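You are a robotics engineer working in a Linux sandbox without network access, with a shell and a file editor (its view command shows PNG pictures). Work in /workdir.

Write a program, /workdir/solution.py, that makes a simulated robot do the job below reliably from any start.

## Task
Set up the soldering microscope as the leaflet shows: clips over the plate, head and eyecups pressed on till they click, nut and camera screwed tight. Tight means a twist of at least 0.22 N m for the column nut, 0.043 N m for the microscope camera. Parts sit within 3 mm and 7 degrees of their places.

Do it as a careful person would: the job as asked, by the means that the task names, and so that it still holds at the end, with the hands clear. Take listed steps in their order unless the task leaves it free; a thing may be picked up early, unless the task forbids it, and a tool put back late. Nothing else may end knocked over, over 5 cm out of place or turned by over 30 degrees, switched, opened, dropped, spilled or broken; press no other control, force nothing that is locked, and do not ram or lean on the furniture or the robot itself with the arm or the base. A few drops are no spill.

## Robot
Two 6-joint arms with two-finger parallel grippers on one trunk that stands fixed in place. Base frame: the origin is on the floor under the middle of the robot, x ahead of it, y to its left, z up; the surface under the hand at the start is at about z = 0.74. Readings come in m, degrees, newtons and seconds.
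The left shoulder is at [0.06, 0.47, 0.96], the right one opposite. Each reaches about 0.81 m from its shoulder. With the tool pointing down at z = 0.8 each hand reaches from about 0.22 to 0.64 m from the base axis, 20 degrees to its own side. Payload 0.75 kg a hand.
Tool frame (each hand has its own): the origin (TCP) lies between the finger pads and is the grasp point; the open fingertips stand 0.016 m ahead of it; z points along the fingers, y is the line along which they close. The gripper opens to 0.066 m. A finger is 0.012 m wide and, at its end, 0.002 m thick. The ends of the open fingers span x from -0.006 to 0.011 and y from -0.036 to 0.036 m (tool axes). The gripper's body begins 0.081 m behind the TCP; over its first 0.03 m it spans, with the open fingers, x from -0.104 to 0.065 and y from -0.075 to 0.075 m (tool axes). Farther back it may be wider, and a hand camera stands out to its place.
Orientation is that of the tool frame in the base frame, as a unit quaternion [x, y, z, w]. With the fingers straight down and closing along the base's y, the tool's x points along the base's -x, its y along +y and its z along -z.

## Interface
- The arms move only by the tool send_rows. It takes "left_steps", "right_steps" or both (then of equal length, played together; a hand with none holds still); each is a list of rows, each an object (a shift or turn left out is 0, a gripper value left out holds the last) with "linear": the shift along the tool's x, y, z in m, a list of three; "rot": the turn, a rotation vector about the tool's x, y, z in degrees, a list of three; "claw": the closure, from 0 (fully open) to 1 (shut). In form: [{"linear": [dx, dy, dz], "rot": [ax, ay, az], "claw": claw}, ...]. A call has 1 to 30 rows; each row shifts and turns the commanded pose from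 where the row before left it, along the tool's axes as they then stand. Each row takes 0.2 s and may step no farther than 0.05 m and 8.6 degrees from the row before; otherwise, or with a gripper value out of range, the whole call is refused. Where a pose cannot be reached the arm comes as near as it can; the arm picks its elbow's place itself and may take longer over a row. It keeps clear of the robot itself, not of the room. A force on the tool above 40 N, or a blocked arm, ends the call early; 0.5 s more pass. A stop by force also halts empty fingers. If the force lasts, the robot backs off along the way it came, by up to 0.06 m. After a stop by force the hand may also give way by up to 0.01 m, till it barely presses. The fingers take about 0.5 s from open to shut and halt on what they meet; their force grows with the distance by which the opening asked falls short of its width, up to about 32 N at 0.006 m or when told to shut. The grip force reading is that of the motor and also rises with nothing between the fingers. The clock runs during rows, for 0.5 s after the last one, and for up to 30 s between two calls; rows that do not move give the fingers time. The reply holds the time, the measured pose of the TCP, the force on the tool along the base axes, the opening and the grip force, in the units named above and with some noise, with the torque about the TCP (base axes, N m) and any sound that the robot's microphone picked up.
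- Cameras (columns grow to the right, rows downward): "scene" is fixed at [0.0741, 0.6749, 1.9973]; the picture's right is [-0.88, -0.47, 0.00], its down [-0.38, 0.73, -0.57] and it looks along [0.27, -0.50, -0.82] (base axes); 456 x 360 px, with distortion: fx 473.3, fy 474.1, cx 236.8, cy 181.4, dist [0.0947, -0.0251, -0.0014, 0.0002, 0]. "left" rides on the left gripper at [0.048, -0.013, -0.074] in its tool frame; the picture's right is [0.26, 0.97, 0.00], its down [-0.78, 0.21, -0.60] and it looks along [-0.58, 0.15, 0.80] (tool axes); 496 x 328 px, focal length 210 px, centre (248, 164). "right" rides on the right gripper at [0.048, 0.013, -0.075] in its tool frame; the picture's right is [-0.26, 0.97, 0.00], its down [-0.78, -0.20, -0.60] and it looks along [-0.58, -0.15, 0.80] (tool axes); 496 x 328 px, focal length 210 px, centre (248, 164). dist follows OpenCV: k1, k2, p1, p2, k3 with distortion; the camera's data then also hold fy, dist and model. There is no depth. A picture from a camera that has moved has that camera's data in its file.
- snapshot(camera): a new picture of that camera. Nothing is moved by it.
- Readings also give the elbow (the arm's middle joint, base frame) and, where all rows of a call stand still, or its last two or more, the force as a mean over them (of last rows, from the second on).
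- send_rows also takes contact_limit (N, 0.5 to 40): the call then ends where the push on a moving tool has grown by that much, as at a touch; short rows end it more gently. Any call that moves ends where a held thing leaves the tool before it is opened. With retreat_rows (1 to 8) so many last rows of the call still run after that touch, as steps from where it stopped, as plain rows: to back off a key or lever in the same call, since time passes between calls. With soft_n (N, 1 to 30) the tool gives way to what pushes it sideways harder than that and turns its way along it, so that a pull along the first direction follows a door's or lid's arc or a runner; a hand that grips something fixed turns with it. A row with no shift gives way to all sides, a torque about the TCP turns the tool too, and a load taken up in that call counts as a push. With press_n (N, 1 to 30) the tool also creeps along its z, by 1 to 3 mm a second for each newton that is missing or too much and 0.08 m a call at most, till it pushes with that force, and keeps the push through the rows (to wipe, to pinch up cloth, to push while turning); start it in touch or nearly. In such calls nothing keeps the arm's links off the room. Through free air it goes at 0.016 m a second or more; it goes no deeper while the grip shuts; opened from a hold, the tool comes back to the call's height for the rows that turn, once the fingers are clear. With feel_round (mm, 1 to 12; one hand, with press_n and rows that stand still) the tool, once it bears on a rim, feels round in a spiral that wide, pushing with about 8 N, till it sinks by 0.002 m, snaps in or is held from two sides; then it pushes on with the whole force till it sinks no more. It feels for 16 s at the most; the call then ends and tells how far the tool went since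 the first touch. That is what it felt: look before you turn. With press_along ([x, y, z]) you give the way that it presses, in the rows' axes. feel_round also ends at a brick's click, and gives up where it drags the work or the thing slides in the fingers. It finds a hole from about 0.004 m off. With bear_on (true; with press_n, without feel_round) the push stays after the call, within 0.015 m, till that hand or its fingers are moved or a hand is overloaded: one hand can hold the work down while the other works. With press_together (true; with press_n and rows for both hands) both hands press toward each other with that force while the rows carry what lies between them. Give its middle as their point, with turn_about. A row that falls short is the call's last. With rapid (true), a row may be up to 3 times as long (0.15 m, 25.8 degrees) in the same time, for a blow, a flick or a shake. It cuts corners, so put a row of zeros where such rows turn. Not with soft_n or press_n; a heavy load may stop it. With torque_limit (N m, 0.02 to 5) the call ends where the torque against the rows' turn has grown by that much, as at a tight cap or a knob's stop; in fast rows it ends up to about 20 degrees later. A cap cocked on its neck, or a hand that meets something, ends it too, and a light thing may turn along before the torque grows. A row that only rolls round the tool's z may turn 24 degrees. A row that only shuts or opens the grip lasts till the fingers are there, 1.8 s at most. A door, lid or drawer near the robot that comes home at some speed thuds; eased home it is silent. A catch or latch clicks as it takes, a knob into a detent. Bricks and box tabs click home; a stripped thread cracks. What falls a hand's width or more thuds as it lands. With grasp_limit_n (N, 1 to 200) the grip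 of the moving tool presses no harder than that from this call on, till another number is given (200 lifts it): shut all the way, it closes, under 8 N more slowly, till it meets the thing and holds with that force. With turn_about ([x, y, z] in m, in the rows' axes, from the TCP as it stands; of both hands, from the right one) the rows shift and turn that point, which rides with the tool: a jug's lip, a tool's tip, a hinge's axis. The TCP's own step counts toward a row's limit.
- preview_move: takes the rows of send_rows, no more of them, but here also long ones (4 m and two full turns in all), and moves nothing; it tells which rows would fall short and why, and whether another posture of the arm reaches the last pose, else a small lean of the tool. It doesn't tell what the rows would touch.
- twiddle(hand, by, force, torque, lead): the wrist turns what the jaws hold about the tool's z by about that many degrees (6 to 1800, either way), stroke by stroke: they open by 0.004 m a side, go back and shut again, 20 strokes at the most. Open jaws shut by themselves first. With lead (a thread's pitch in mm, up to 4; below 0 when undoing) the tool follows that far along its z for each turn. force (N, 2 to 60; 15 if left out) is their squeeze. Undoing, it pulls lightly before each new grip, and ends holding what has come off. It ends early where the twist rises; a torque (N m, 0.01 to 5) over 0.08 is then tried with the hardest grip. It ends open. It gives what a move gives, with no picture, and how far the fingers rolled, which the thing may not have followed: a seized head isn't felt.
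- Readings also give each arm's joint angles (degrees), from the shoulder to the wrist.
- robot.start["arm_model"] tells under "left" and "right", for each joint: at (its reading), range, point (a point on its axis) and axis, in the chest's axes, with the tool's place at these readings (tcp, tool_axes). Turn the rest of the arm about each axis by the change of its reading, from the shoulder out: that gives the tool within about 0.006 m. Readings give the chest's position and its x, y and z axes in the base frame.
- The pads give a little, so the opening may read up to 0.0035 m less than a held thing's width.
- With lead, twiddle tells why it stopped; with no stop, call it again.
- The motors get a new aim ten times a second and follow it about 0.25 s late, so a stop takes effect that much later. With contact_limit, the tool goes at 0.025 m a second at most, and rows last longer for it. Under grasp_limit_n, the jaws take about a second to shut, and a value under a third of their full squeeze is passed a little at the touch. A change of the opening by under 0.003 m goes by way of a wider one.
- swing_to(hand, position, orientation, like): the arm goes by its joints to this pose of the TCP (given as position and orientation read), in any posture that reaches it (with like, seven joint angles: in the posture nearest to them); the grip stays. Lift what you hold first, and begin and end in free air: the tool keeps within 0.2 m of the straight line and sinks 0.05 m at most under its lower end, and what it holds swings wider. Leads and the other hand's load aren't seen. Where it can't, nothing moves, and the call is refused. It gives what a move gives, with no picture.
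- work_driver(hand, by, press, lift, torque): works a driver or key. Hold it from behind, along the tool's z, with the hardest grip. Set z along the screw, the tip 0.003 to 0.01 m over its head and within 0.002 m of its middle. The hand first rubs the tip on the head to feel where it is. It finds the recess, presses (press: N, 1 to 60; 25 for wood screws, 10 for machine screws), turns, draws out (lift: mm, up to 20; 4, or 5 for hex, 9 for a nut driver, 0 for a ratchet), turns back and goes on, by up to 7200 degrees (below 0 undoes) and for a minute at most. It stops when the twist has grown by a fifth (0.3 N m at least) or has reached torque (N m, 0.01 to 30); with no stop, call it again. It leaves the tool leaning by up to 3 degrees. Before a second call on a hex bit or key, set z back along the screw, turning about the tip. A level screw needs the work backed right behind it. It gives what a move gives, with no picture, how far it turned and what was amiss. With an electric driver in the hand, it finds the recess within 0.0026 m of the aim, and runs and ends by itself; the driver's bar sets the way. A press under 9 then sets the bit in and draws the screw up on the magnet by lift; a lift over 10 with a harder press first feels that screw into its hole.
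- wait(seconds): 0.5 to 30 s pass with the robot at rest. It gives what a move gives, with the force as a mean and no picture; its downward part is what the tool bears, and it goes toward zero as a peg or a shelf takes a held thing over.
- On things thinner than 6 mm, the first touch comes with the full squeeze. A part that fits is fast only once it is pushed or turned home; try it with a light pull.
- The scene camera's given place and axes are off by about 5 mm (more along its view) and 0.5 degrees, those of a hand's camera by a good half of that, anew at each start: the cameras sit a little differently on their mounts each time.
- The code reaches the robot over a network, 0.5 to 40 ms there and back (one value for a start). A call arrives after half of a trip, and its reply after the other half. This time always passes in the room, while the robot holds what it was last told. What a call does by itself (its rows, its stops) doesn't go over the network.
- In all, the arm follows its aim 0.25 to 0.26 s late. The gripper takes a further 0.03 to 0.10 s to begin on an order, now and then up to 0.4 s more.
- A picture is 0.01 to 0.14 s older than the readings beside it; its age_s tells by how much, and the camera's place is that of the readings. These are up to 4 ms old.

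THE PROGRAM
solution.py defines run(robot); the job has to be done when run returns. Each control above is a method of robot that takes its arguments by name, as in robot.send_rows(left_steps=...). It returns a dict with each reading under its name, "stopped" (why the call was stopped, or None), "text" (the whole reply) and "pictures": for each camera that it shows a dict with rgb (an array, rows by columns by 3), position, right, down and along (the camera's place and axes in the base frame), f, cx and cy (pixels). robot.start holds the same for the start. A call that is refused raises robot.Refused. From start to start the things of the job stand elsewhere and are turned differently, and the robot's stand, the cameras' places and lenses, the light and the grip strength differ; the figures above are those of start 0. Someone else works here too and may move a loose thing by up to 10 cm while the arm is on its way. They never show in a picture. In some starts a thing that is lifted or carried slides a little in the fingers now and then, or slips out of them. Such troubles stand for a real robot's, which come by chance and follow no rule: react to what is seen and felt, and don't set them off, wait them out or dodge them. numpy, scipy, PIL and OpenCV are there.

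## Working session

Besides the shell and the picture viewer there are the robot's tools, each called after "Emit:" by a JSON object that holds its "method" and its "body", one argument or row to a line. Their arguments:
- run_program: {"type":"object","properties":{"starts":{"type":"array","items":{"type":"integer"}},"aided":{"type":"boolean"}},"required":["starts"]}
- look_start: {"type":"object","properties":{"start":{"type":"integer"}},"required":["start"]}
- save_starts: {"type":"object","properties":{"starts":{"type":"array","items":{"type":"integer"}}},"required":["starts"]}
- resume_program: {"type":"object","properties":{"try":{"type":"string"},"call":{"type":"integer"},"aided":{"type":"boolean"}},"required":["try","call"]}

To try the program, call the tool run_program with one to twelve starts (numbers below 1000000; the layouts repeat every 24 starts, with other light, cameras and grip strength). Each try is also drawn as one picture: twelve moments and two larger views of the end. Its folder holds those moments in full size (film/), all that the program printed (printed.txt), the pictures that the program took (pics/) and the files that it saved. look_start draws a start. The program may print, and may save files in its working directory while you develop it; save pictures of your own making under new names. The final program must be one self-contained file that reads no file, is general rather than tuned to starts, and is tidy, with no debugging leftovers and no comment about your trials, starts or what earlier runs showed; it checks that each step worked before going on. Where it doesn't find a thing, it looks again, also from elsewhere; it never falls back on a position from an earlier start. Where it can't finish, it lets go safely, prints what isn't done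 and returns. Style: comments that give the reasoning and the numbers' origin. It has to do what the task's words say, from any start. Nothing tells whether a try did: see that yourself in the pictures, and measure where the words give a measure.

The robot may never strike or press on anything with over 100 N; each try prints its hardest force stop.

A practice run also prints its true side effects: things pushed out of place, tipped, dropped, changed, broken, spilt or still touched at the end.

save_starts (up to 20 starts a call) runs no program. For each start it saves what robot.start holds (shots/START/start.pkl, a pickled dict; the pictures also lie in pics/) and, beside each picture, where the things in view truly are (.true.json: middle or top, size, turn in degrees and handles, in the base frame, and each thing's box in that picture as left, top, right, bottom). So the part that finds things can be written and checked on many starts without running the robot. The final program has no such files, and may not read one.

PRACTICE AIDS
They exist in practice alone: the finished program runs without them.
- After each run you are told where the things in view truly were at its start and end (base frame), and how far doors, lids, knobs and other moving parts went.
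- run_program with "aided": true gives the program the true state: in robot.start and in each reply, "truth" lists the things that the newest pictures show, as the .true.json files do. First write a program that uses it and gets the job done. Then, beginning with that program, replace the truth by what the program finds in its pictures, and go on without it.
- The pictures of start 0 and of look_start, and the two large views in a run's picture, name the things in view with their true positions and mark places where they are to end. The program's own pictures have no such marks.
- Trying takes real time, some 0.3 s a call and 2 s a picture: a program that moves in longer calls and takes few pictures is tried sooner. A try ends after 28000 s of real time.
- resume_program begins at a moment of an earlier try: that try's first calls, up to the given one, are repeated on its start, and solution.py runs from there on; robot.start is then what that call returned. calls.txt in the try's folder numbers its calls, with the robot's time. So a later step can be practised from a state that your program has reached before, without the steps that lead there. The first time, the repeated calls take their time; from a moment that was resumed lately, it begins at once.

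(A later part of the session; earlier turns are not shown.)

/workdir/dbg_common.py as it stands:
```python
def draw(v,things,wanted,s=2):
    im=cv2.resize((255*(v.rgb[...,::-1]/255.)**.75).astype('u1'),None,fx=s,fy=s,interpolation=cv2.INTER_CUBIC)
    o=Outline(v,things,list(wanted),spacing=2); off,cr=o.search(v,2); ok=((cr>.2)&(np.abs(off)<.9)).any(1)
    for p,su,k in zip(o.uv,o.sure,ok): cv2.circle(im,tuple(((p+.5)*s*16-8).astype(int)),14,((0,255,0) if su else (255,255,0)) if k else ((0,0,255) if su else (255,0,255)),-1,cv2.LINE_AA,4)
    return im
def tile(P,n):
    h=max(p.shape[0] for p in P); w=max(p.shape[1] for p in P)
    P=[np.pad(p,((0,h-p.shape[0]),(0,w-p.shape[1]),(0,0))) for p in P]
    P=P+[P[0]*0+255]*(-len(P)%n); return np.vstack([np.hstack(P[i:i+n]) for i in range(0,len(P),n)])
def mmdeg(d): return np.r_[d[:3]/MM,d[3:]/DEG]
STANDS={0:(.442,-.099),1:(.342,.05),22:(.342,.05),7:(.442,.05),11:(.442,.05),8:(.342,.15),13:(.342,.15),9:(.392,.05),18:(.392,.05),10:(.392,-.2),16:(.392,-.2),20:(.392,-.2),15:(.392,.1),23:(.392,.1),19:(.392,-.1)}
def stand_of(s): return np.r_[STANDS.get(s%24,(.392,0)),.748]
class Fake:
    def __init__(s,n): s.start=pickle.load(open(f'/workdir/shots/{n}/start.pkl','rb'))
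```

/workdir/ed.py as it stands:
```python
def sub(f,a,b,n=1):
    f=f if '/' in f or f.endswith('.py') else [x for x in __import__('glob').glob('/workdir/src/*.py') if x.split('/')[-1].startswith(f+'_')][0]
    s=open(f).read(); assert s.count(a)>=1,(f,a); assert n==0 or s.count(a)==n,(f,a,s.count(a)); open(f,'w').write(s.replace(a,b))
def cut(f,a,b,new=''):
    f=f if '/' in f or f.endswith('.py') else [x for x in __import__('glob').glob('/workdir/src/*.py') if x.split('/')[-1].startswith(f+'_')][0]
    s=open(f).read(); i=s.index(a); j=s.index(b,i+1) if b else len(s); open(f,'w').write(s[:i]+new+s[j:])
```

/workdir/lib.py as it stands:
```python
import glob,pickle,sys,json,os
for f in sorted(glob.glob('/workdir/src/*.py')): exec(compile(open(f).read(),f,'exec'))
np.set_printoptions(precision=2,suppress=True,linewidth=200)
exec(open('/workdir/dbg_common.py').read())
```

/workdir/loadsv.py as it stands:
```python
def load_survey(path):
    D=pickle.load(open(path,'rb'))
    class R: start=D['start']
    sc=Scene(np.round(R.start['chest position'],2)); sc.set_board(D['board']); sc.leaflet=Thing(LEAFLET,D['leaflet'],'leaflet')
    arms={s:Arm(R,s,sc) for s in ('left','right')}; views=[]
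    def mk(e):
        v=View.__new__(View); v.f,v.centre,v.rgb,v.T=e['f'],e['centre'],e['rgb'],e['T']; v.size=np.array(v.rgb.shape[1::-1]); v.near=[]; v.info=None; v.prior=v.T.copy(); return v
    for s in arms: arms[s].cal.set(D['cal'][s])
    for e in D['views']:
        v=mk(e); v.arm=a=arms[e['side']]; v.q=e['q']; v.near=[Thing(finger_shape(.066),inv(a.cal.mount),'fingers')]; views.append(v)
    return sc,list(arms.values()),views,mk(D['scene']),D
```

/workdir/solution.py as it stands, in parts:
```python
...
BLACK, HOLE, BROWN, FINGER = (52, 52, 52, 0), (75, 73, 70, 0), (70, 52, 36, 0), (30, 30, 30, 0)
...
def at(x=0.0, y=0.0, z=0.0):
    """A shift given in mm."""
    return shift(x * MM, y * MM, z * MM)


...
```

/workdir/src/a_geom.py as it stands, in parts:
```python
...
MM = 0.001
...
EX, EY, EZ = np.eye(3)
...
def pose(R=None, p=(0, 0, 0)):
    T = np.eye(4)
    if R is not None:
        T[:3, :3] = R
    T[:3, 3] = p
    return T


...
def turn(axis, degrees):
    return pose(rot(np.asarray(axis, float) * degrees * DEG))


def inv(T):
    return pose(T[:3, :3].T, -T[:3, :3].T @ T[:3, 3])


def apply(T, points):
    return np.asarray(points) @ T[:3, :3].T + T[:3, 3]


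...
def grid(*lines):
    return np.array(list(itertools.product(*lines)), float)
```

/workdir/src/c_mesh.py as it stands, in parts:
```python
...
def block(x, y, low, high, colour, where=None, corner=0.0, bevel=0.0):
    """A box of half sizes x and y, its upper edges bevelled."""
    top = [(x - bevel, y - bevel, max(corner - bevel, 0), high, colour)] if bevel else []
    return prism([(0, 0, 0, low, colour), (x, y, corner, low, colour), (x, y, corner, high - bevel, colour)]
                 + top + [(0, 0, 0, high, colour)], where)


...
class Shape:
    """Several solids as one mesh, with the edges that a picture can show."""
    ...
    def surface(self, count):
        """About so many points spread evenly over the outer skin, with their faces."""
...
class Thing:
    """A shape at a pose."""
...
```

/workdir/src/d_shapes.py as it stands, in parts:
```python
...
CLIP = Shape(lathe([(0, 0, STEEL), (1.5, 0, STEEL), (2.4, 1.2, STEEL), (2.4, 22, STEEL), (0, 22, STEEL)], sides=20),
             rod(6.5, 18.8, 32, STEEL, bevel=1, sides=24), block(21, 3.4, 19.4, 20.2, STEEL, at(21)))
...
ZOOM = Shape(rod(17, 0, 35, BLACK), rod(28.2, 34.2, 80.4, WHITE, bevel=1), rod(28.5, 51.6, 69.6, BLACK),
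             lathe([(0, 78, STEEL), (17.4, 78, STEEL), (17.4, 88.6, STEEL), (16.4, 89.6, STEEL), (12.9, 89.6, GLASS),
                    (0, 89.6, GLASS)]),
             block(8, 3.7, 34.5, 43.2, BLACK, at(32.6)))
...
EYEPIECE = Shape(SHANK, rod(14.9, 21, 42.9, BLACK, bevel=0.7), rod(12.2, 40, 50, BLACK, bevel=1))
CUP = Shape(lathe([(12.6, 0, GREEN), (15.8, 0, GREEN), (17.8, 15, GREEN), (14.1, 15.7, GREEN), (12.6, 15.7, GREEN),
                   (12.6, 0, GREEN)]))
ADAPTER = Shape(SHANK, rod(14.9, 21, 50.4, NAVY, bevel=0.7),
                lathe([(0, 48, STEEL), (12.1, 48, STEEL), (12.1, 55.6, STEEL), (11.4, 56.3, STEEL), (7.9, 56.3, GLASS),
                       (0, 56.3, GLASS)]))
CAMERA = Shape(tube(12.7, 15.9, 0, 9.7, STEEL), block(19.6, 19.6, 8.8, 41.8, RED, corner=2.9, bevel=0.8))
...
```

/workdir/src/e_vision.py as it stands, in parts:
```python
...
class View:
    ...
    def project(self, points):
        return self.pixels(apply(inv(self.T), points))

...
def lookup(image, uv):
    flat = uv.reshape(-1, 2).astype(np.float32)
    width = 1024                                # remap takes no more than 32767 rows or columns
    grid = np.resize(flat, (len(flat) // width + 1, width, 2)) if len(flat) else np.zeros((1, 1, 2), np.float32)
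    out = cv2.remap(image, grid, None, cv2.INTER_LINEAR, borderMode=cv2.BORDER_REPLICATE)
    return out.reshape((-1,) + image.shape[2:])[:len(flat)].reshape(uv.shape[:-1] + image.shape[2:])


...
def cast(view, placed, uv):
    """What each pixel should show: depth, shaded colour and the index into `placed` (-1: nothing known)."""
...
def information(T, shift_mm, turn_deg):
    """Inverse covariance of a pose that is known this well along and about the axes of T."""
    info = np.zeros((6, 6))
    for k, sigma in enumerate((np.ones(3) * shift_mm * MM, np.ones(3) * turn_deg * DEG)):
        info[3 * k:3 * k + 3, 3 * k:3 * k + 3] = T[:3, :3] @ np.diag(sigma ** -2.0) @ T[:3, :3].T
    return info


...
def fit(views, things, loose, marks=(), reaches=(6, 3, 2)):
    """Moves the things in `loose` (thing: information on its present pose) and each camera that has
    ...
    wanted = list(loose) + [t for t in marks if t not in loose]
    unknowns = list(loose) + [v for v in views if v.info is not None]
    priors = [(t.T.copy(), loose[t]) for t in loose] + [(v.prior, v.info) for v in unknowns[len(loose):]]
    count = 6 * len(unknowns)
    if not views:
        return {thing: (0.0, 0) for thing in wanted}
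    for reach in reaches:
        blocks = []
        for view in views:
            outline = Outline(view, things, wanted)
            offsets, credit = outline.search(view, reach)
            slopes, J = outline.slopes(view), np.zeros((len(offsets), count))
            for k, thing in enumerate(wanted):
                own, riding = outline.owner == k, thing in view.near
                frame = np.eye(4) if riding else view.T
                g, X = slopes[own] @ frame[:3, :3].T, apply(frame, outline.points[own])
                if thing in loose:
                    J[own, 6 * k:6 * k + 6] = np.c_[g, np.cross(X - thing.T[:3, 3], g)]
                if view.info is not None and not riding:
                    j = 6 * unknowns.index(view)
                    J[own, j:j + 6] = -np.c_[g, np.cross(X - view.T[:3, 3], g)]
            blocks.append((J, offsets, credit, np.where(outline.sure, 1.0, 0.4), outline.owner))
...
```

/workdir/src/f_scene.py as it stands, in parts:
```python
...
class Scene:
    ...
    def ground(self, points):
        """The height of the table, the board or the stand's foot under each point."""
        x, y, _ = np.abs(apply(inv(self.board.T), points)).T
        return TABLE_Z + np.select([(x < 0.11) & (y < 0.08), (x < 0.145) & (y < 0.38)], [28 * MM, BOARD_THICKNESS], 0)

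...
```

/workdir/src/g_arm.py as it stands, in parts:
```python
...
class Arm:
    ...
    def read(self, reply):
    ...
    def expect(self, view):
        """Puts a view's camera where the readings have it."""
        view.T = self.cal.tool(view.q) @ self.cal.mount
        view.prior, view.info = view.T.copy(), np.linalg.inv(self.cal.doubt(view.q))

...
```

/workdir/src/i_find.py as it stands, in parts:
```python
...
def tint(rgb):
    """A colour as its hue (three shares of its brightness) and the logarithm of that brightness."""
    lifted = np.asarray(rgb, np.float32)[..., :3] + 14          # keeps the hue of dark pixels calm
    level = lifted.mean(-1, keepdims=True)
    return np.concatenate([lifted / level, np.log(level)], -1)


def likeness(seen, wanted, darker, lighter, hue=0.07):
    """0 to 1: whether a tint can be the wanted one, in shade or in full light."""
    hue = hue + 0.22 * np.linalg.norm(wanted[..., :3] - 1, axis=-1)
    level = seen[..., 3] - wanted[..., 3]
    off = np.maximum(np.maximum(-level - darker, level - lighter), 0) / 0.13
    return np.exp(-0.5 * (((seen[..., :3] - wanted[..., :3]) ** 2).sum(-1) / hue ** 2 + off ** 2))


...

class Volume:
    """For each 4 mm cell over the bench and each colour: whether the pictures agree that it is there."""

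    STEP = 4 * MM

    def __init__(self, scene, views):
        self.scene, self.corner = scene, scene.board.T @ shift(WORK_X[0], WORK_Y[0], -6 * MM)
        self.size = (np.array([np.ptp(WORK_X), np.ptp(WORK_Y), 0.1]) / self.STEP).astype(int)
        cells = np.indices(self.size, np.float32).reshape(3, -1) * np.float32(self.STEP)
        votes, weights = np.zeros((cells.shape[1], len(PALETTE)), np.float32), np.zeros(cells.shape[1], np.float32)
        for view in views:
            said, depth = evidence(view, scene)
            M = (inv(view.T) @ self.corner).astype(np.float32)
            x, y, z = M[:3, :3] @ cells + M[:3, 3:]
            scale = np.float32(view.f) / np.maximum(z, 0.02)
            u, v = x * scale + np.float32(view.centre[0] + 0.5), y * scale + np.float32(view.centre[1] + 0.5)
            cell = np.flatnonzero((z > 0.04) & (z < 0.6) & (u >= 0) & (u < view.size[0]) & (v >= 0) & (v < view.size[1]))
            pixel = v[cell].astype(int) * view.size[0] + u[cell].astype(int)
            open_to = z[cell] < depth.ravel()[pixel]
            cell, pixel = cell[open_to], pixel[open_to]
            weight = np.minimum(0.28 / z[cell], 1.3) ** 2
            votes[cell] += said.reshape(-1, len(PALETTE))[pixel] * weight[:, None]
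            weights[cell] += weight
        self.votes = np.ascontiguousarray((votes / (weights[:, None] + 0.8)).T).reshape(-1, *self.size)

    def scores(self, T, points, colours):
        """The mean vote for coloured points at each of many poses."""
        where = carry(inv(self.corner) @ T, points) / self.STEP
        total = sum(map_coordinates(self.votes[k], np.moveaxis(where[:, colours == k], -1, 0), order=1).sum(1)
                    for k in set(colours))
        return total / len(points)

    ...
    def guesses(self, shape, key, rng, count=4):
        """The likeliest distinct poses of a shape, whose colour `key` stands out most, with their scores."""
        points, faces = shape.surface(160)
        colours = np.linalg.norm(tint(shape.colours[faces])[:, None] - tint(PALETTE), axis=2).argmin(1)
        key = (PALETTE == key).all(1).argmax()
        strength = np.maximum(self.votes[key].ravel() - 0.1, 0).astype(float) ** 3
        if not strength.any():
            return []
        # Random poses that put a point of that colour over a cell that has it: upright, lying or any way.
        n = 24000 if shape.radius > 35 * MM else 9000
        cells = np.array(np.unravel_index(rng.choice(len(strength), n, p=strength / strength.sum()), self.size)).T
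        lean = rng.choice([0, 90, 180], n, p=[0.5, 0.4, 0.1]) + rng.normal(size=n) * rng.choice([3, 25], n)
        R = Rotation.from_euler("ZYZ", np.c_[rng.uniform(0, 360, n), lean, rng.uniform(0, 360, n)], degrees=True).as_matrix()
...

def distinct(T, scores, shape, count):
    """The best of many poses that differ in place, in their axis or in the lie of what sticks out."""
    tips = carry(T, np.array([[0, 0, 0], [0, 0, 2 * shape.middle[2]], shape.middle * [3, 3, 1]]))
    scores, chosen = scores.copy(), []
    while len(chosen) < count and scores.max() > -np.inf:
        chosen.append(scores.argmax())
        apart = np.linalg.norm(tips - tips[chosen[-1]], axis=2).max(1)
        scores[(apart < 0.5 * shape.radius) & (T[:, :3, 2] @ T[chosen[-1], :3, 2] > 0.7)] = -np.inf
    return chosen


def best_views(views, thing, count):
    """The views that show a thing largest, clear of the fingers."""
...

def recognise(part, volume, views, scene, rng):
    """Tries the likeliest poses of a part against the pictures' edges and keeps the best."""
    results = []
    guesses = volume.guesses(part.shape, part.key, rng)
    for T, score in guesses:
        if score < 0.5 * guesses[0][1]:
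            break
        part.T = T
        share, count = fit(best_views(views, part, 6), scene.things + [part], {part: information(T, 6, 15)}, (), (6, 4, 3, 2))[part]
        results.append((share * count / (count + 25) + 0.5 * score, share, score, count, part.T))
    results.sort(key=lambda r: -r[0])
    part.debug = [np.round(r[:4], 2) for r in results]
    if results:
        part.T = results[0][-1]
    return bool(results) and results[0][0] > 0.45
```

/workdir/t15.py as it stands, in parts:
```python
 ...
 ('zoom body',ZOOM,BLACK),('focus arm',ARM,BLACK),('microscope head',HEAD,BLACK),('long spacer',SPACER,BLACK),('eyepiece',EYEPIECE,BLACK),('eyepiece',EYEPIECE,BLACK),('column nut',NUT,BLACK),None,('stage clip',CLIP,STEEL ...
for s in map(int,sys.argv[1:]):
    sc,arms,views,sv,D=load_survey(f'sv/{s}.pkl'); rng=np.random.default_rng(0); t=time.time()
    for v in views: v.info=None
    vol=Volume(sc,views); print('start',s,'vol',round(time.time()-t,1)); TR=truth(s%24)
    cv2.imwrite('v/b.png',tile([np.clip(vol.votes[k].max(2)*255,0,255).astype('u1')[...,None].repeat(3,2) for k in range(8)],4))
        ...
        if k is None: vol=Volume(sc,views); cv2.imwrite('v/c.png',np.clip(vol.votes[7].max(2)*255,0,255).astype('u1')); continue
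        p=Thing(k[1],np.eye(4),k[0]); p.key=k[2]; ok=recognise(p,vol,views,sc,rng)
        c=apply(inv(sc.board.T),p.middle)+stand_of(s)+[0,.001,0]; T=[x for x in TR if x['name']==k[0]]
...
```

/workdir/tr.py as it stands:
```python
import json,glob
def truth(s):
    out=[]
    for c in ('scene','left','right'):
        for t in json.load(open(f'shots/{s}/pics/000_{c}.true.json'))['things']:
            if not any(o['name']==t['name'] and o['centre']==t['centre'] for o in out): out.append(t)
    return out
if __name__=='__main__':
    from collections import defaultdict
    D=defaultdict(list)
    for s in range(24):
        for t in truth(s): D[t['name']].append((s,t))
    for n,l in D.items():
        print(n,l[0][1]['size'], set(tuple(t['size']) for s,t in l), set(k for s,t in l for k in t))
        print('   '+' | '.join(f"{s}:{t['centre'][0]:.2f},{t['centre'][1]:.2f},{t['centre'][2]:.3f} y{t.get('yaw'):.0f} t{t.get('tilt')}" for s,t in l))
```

View /workdir/v/a.png

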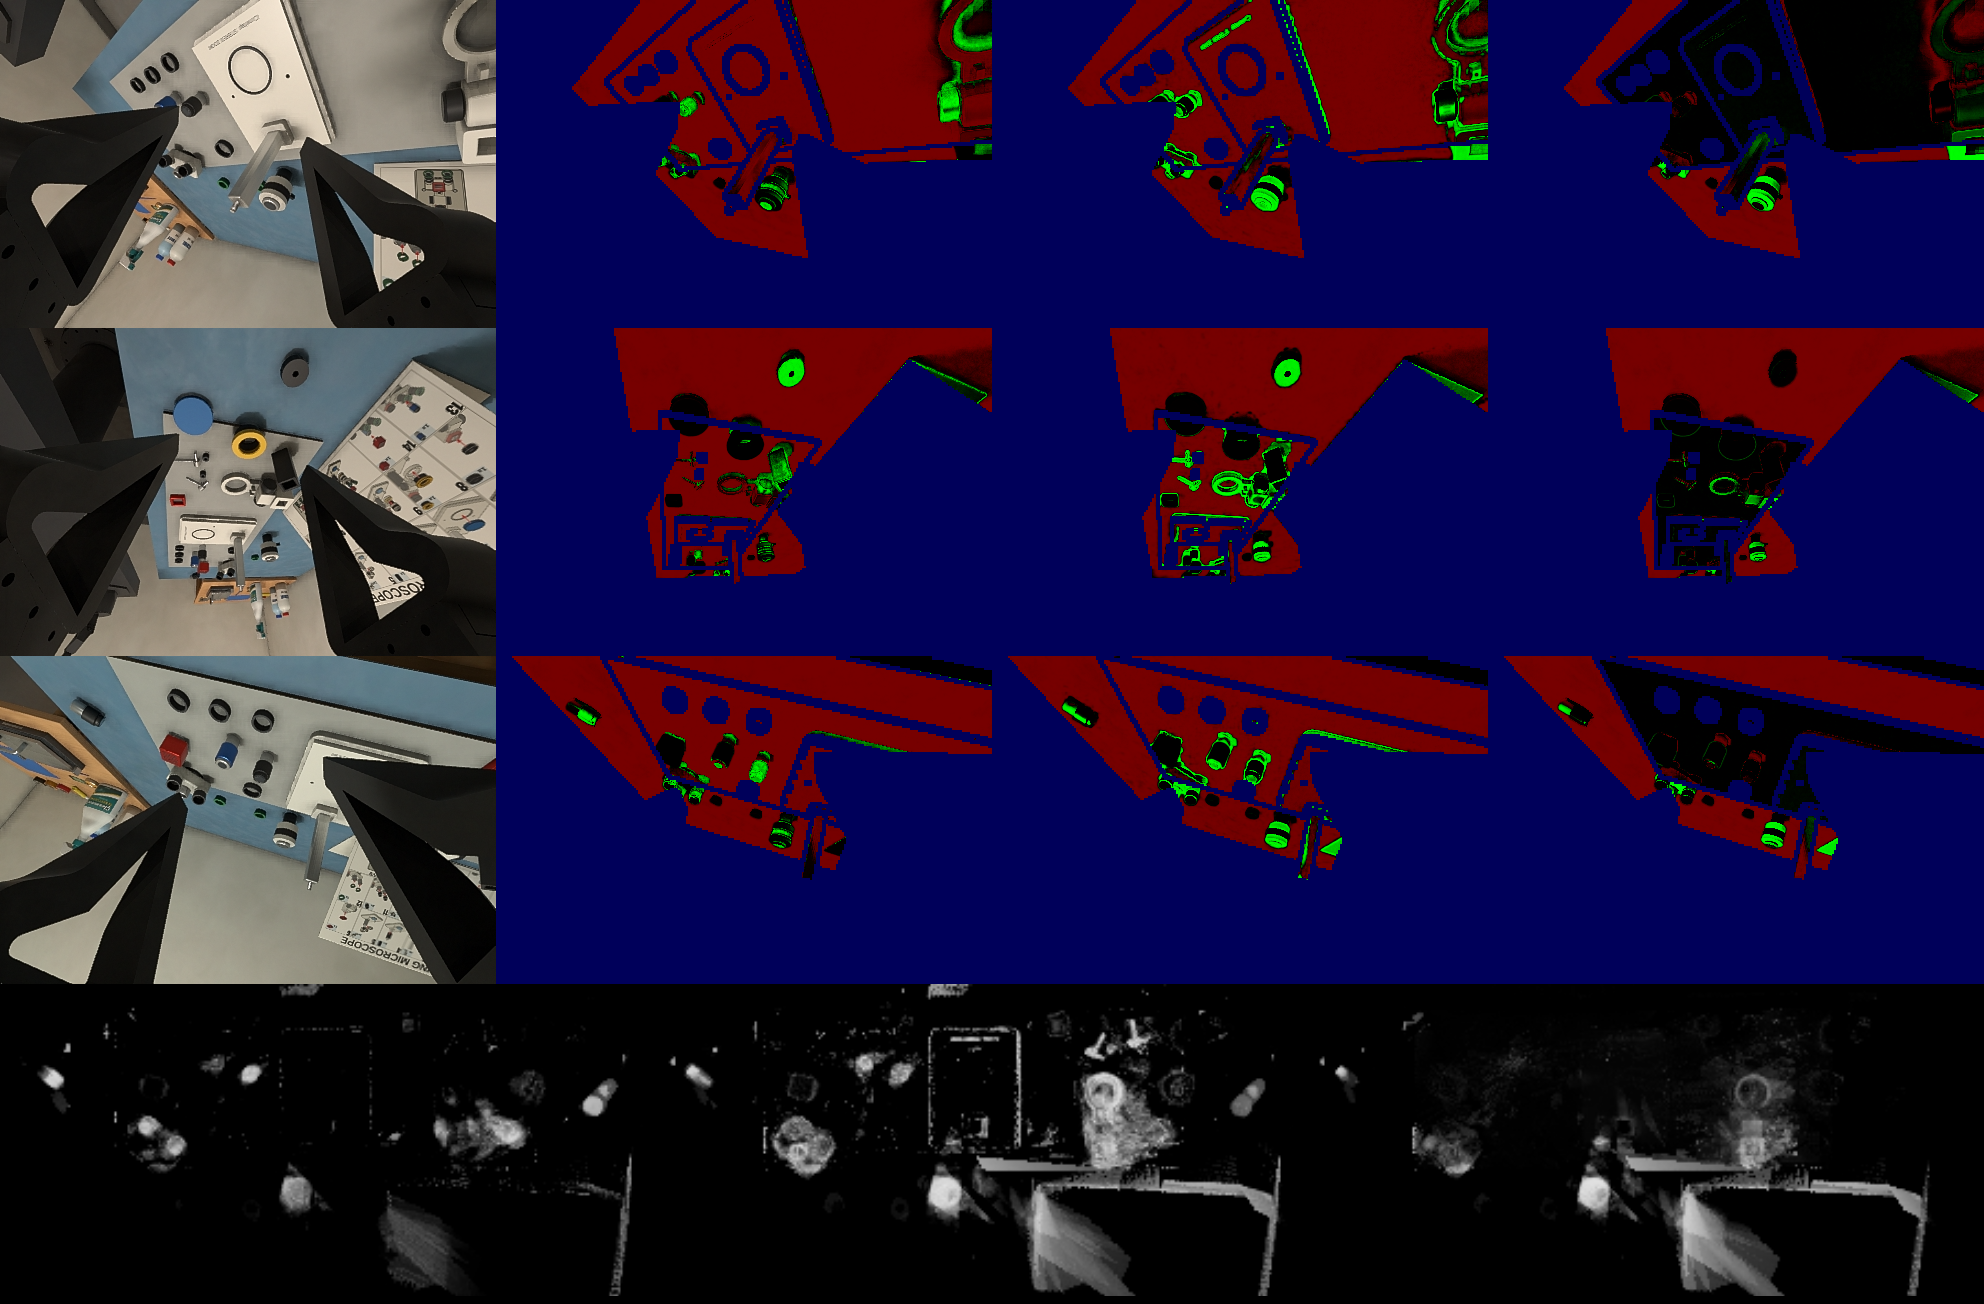

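```bash
cd /workdir; python - <<'E'
from ed import *
cut('i','def likeness(','class Volume','''def likeness(seen, wanted, darker, lighter, hue):
    """0 to 1: whether a tint can be the wanted one, in shade or in full light."""
    hue = hue + 0.22 * np.linalg.norm(wanted[..., :3] - 1, axis=-1)
    level = seen[..., 3] - wanted[..., 3]
    off = np.maximum(np.maximum(-level - darker, level - lighter), 0) / 0.13
    return np.exp(-0.5 * (((seen[..., :3] - wanted[..., :3]) ** 2).sum(-1) / hue ** 2 + off ** 2))


def palette_table():
    """How well each colour, in steps of 4, matches each of the palette; sides get as little as a fifth of the light."""
    seen = tint(np.indices((64,) * 3).reshape(3, -1).T * 4 + 2)
    dimmest = [0.6, 0.1, 0.25, 0.35, 0.2, 0.35, 0.2, 0.3]
    return np.stack([np.max([likeness(seen, tint(colour * light), 0.15, 0.15, 0.07) for light in np.geomspace(low, 1.25, 6)], 0)
                     for colour, low in zip(PALETTE, dimmest)], -1)


MATCHES = palette_table()


def evidence(view, scene):
    """For each pixel: how much it speaks for (up to 1) or against (to -1) an unknown thing of each
    colour of the palette, and the depth of the known thing behind it (0 where it tells nothing)."""
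    width, height = view.size
    uv = grid(np.arange(0, height, 2), np.arange(0, width, 2))[:, ::-1] + 0.5
    placed = view.placed(scene.things)
    depth, colour, which = cast(view, placed, uv)
    plain = np.isin(which, [k for k, (thing, _) in enumerate(placed) if thing in (scene.table, scene.board, scene.stand)])
    gain = np.median(lookup(view.rgb, uv)[plain] / colour[plain, :3], 0) if plain.sum() > 300 else np.ones(3)
    rgb = np.clip(view.rgb / gain, 0, 255).astype(np.uint8)

    def full(values):
        return cv2.resize(values.astype(np.float32).reshape((height + 1) // 2, (width + 1) // 2, -1), (width, height),
                          interpolation=cv2.INTER_NEAREST)

    seen, expected = tint(rgb), tint(full(colour[:, :3]))
    match = MATCHES[(rgb >> 2) @ np.array([4096, 64, 1])]
    usual = likeness(seen, expected, 0.55, 0.2, 0.045)[..., None]
    votes = match * (1 - usual) - usual * (1 - match)
    # Steel, and white in the shade, are as grey as the board; they show by streaks where the board is smooth.
    level = cv2.cvtColor(rgb, cv2.COLOR_RGB2GRAY)
    streaks = cv2.absdiff(level, cv2.medianBlur(level, 11)) / (level + np.float32(14))
    smooth = usual[..., 0] * np.exp(-0.5 * (cv2.GaussianBlur(streaks, (0, 0), 0.8) / 0.06) ** 2)
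    votes[..., -1] = match[..., -1] * (1 - smooth) - smooth
    votes[..., 0] = match[..., 0] * (1 - smooth) - smooth * (1 - 0.6 * match[..., 0])
    # Along the known things' own edges a pixel's doubt in their places would pass for something new.
    busy = cv2.morphologyEx(expected, cv2.MORPH_GRADIENT, np.ones((5, 5))).max(-1) > 0.1
    return votes, np.where(busy, 0, full(np.where(plain, depth, 0)))


''')
sub('i','''        self.votes = np.ascontiguousarray((votes / (weights[:, None] + 0.8)).T).reshape(-1, *self.size)
''','''        votes /= weights[:, None] + 0.8
        if scene.leaflet is not None:           # its prop stands behind it
            behind, aside, _ = apply(inv(scene.leaflet.T) @ self.corner, cells.T).T
            votes[(behind > -8 * MM) & (np.abs(aside) < 0.225)] = -0.3
        self.votes = np.ascontiguousarray(votes.T).reshape(-1, *self.size)
''')
sub('i','''        points, faces = shape.surface(160)
        colours = np.linalg.norm(tint(shape.colours[faces])[:, None] - tint(PALETTE), axis=2).argmin(1)
''','''        points, colours = speckles(shape)
''')
sub('i','def distinct(','''def speckles(shape):
    """Points on a shape with the numbers of their colours in the palette."""
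    points, faces = shape.surface(160)
    return points, np.linalg.norm(tint(shape.colours[faces])[:, None] - tint(PALETTE), axis=2).argmin(1)


def distinct(''')
cut('i','def recognise(','','''def recognise(part, volume, views, scene, rng):
    """Tries the likeliest poses of a part against the pictures' edges and keeps the best."""
    def judged(T):
        part.T = T
        share, count = fit(best_views(views, part, 5), scene.things + [part], {part: information(T, 6, 15)}, (), (6, 3, 2))[part]
        colour = volume.scores(part.T[None], *speckles(part.shape))[0]
        skin = apply(part.T, part.shape.vertices)
        afloat = abs((skin[:, 2] - scene.ground(skin)).min())
        return share * count / (count + 25) + 0.5 * colour - np.clip(20 * afloat - 0.05, 0, 0.15), share, colour, afloat / MM, part.T

    guesses = volume.guesses(part.shape, part.key, rng, 6)
    results = [judged(T) for T, score in guesses if score > 0.6 * guesses[0][1]]
    if not results:
        return False
    best = max(results, key=lambda r: r[0])
    results += [judged(best[-1] @ twin) for twin in part.twins]
    results.sort(key=lambda r: -r[0])
    part.debug = [np.round(r[:4], 2) for r in results[:4]]
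    part.T = results[0][-1]
    return results[0][0] > 0.5
''')
sub('h','''    for view in views:
        view.arm.expect(view)
''','''    for view in views:
        view.arm.expect(view)
        view.info = None
    if scene.leaflet is not None:
        fit(views, scene.things, {scene.leaflet: information(scene.leaflet.T, (15, 15, 2), (0.5, 1.5, 3))}, (), (12, 8, 4, 2))
''')
sub('t15.py',"    vol=Volume(sc,views); print(","    fit(views, sc.things, {sc.leaflet: information(sc.leaflet.T, (15, 15, 2), (0.5, 1.5, 3))}, (), (12, 8, 4, 2)); vol=Volume(sc,views); print(")
sub('t15.py',"p.key=k[2];","p.key=k[2]; p.twins=TW.get(k[1],[]);")
sub('t15.py',"for s in map(","""def about(z,ax,a): return at(z=z)@turn(ax,a)@at(z=-z)
TW={CAMERA:[about(25.3,ax,a) for ax,a in ((EX,90),(EX,-90),(EY,90),(EY,-90),(EX,180))],CUP:[about(7.8,EX,180)],EYEPIECE:[about(32,EX,180)],ADAPTER:[about(35.7,EX,180)],ZOOM:[turn(EZ,a) for a in range(30,360,30)],CLIP:[about(19.8,EX,180)]}
for s in map(""")
E
python t15.py 0
```

```text
start 0 vol 5.2
   stage plate True 0.7 13 13 [1.1  0.85 0.57 0.64] [1.09 0.86 0.57 0.72] [ 0.31  0.3   0.37 23.07]
   ring light True 0.8 0 0 [0.95 0.83 0.27 0.12] [0.28 0.25 0.2  5.41] [ 0.22  0.31  0.16 17.39]
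   microscope camera True 0.9 0 0 [0.97 0.81 0.39 0.38] [0.78 0.6  0.43 2.64] [0.74 0.56 0.42 2.03] [0.74 0.56 0.4  2.39]
   red collar True 0.9 179 0 [0.91 0.75 0.36 0.84] [0.91 0.75 0.36 0.8 ]
   camera adapter True 1.3 0 0 [0.89 0.8  0.23 0.09] [ 0.58  0.7   0.13 14.85] [0.48 0.48 0.14 4.55]
   eyecup True 2.0 2 0 [0.75 0.7  0.21 0.85] [0.74 0.72 0.19 1.61] [0.66 0.67 0.18 3.5 ] [0.59 0.53 0.22 2.78]
   eyecup True 1.7 3 0 [0.77 0.76 0.19 1.82] [0.67 0.68 0.18 3.51] [0.64 0.65 0.18 3.25]
   zoom body True 1.2 1 0 [0.94 0.8  0.31 0.76] [0.93 0.79 0.32 0.79] [0.93 0.79 0.32 0.78] [0.93 0.78 0.32 0.74]
   focus arm True 1.3 0 0 [0.94 0.81 0.27 0.24]
   microscope head True 0.8 1 0 [0.88 0.78 0.21 0.63] [0.11 0.18 0.12 8.71]
   long spacer True 1.8 180 0 [0.93 0.75 0.42 0.69] [0.91 0.71 0.43 0.54]
   eyepiece True 1.5 0 0 [0.99 0.87 0.35 0.2 ] [0.98 0.85 0.36 0.01] [0.96 0.86 0.3  1.15] [0.53 0.43 0.25 1.72]
   eyepiece True 1.8 89 90 [0.95 0.86 0.29 1.17] [0.94 0.84 0.29 1.31] [0.47 0.42 0.23 4.6 ] [0.42 0.44 0.02 1.07]
   column nut True 1.8 10 0 [0.81 0.79 0.24 2.55] [0.78 0.75 0.26 2.73]
   stage clip True 2.1 100 90 [0.99 0.78 0.55 3.12] [0.84 0.65 0.48 2.57] [0.84 0.7  0.47 3.85] [0.6  0.49 0.36 3.52]
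   stage clip True 1.8 90 90 [1.05 0.82 0.58 0.84] [0.85 0.68 0.45 0.87] [0.84 0.64 0.5  2.53] [0.8  0.66 0.44 0.4 ]
  time 23.1
```

```bash
cd /workdir; (python t15.py 4 9 15 > v/o1.txt &  python t15.py 17 20 21 > v/o2.txt; wait); cat v/o1.txt v/o2.txt
```

```text
start 4 vol 6.9
   zoom body False 240.3 113 0 [0.32 0.2  0.23 0.35] [0.31 0.2  0.25 2.74] [0.29 0.19 0.22 2.19] [0.29 0.18 0.23 2.6 ]
   column nut True 1.6 169 0 [0.88 0.84 0.27 2.07] [ 0.48  0.54  0.33 10.51]
   stage clip True 1.9 84 90 [1.06 0.8  0.66 1.54] [0.91 0.69 0.56 0.9 ] [0.84 0.65 0.53 1.87] [0.8  0.63 0.43 0.92]
  time 43.0
start 9 vol 9.4
   stage clip False 330.9 54 90 [0.37 0.28 0.23 2.85] [0.34 0.24 0.24 2.1 ] [0.33 0.27 0.21 3.71] [0.32 0.26 0.16 2.16]
  time 45.3
start 15 vol 7.9
   zoom body True 11.9 89 90 [0.94 0.78 0.39 1.1 ] [0.94 0.78 0.38 1.13] [0.93 0.77 0.38 1.17] [0.91 0.74 0.39 1.1 ]
   column nut True 1.5 6 0 [0.85 0.76 0.31 0.87] [0.83 0.76 0.28 0.9 ] [ 0.41  0.49  0.28 12.28]
   stage clip True 30.0 96 90 [0.64 0.57 0.27 0.92] [0.43 0.48 0.12 5.21] [0.42 0.39 0.24 3.84] [0.41 0.34 0.24 1.75]
  time 36.2
start 17 vol 7.0
   eyecup True 418.8 27 0 [0.8  0.73 0.3  0.73] [0.78 0.71 0.25 0.04] [0.7  0.66 0.28 3.7 ] [0.68 0.63 0.28 3.88]
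   column nut True 1.9 168 0 [0.73 0.67 0.24 2.21] [0.69 0.68 0.21 3.46] [0.67 0.63 0.26 3.61] [ 0.48  0.57  0.26 11.15]
   stage clip True 2.1 113 90 [0.86 0.71 0.48 4.62] [0.84 0.65 0.47 1.66] [0.59 0.52 0.34 5.29] [ 0.48  0.51  0.33 26.36]
  time 39.8
start 20 vol 8.8
   focus arm False 486.9 23 0 [0.25 0.22 0.29 8.06] [ 0.25  0.28  0.25 34.48] [0.21 0.21 0.17 6.49] [ 0.21  0.23  0.27 13.03]
   stage clip True 87.7 122 90 [0.66 0.5  0.49 3.53] [0.61 0.47 0.4  0.82] [0.61 0.47 0.42 4.17] [0.61 0.48 0.49 6.04]
   stage clip True 129.0 124 90 [0.66 0.52 0.39 2.51] [0.65 0.49 0.41 1.09] [0.64 0.44 0.49 2.68] [0.61 0.44 0.42 1.91]
  time 45.7
start 21 vol 7.9
   eyecup True 5.6 155 29 [0.54 0.49 0.23 3.68] [0.49 0.47 0.23 5.18] [0.49 0.43 0.24 3.8 ] [ 0.19  0.33  0.1  10.4 ]
   eyepiece False 558.3 45 0 [ 0.36  0.49  0.13 24.15] [ 0.35  0.46  0.16 15.89] [ 0.34  0.45  0.16 15.62] [0.32 0.38 0.19 8.91]
   stage clip True 2.1 84 90 [1.03 0.82 0.57 2.4 ] [0.93 0.76 0.53 3.51] [0.84 0.68 0.45 1.78] [0.72 0.62 0.35 3.59]
   stage clip True 169.6 73 90 [0.58 0.51 0.35 0.4 ] [0.56 0.57 0.31 6.6 ] [0.55 0.47 0.36 4.18] [0.54 0.56 0.27 5.08]
  time 35.1
```

```bash
cd /workdir; cat > t16.py <<'E'
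exec(open('lib.py').read()); exec(open('loadsv.py').read())
from tr import truth
ims=[]
for a in sys.argv[1:]:
    s,name,k=a.split(':'); s=int(s); k=int(k)
    sc,arms,views,sv,D=load_survey(f'sv/{s}.pkl')
    e=[t for t in truth(s%24) if name in t['name']][k]; c=apply(sc.board.T,np.array(e['centre'])-stand_of(s)-[0,.001,0])
    th=Thing(Shape(block(15,15,-8,8,BLACK)),pose(None,c)); B=best_views(views,th,20); print(a,e,len(B),[round(np.linalg.norm(v.T[:3,3]-c),2) for v in B])
    for v in (B+[None]*6)[:6]:
        if v is None: ims.append(np.zeros((240,240,3),'u1')); continue
        u=v.project(c); ims.append(cv2.resize(cv2.getRectSubPix(v.rgb[...,::-1].copy(),(100,100),(float(u[0]),float(u[1]))),(240,240),interpolation=cv2.INTER_CUBIC))
cv2.imwrite('v/a.png',tile(ims,6))
E
python t16.py 4:zoom:0 9:clip:0 15:clip:0 15:zoom:0 21:eyepiece:1 21:eyecup:1 21:clip:1
```

```text
4:zoom:0 {'name': 'zoom body', 'centre': [0.47, -0.225, 0.793], 'size': [0.056, 0.069, 0.09], 'yaw': -49.0, 'tilt': 0, 'foot_top_z': [0.748, 0.838], 'box': [243, 149, 261, 172]} 15 [np.float64(0.22), np.float64(0.34), np.float64(0.35), np.float64(0.35), np.float64(0.41), np.float64(0.41), np.float64(0.45), np.float64(0.45), np.float64(0.47), np.float64(0.49), np.float64(0.55), np.float64(0.6), np.float64(0.49), np.float64(0.75), np.float64(0.47)]
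9:clip:0 {'name': 'stage clip', 'centre': [0.261, 0.13, 0.753], 'size': [0.013, 0.048, 0.032], 'yaw': -94.0, 'tilt': 90, 'foot_top_z': [0.745, 0.761], 'box': [166, 230, 184, 243]} 14 [np.float64(0.26), np.float64(0.3), np.float64(0.31), np.float64(0.36), np.float64(0.37), np.float64(0.37), np.float64(0.39), np.float64(0.47), np.float64(0.55), np.float64(0.63), np.float64(0.69), np.float64(0.75), np.float64(0.67), np.float64(0.82)]
15:clip:0 {'name': 'stage clip', 'centre': [0.488, 0.255, 0.753], 'size': [0.013, 0.048, 0.032], 'yaw': 125.0, 'tilt': 90, 'foot_top_z': [0.745, 0.761]} 15 [np.float64(0.32), np.float64(0.42), np.float64(0.45), np.float64(0.46), np.float64(0.47), np.float64(0.47), np.float64(0.47), np.float64(0.51), np.float64(0.52), np.float64(0.42), np.float64(0.68), np.float64(0.25), np.float64(0.81), np.float64(0.82), np.float64(0.34)]
15:zoom:0 {'name': 'zoom body', 'centre': [0.615, -0.059, 0.766], 'size': [0.056, 0.069, 0.09], 'yaw': -71.0, 'tilt': 90, 'foot_top_z': [0.729, 0.803], 'box': [205, 142, 225, 158]} 11 [np.float64(0.48), np.float64(0.49), np.float64(0.5), np.float64(0.47), np.float64(0.52), np.float64(0.53), np.float64(0.53), np.float64(0.44), np.float64(0.66), np.float64(0.82), np.float64(0.57)]
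21:eyepiece:1 {'name': 'eyepiece', 'centre': [0.317, -0.453, 0.765], 'size': [0.03, 0.03, 0.05], 'yaw': -30.0, 'tilt': 180, 'foot_top_z': [0.74, 0.79], 'box': [312, 96, 321, 110]} 11 [np.float64(0.31), np.float64(0.37), np.float64(0.39), np.float64(0.49), np.float64(0.65), np.float64(0.79), np.float64(0.92), np.float64(0.93), np.float64(0.35), np.float64(0.72), np.float64(0.34)]
21:eyecup:1 {'name': 'eyecup', 'centre': [0.497, -0.384, 0.754], 'size': [0.036, 0.034, 0.016], 'yaw': -78.0, 'tilt': 29, 'foot_top_z': [0.738, 0.771], 'box': [259, 99, 267, 105]} 16 [np.float64(0.29), np.float64(0.33), np.float64(0.39), np.float64(0.42), np.float64(0.44), np.float64(0.45), np.float64(0.47), np.float64(0.57), np.float64(0.59), np.float64(0.6), np.float64(0.64), np.float64(0.7), np.float64(0.85), np.float64(0.29), np.float64(0.9), np.float64(1.03)]
21:clip:1 {'name': 'stage clip', 'centre': [0.341, 0.346, 0.753], 'size': [0.013, 0.048, 0.032], 'yaw': -174.0, 'tilt': 90, 'foot_top_z': [0.745, 0.761], 'box': [196, 283, 214, 294]} 13 [np.float64(0.33), np.float64(0.33), np.float64(0.32), np.float64(0.4), np.float64(0.43), np.float64(0.52), np.float64(0.58), np.float64(0.58), np.float64(0.82), np.float64(0.91), np.float64(0.94), np.float64(0.94), np.float64(0.98)]
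```

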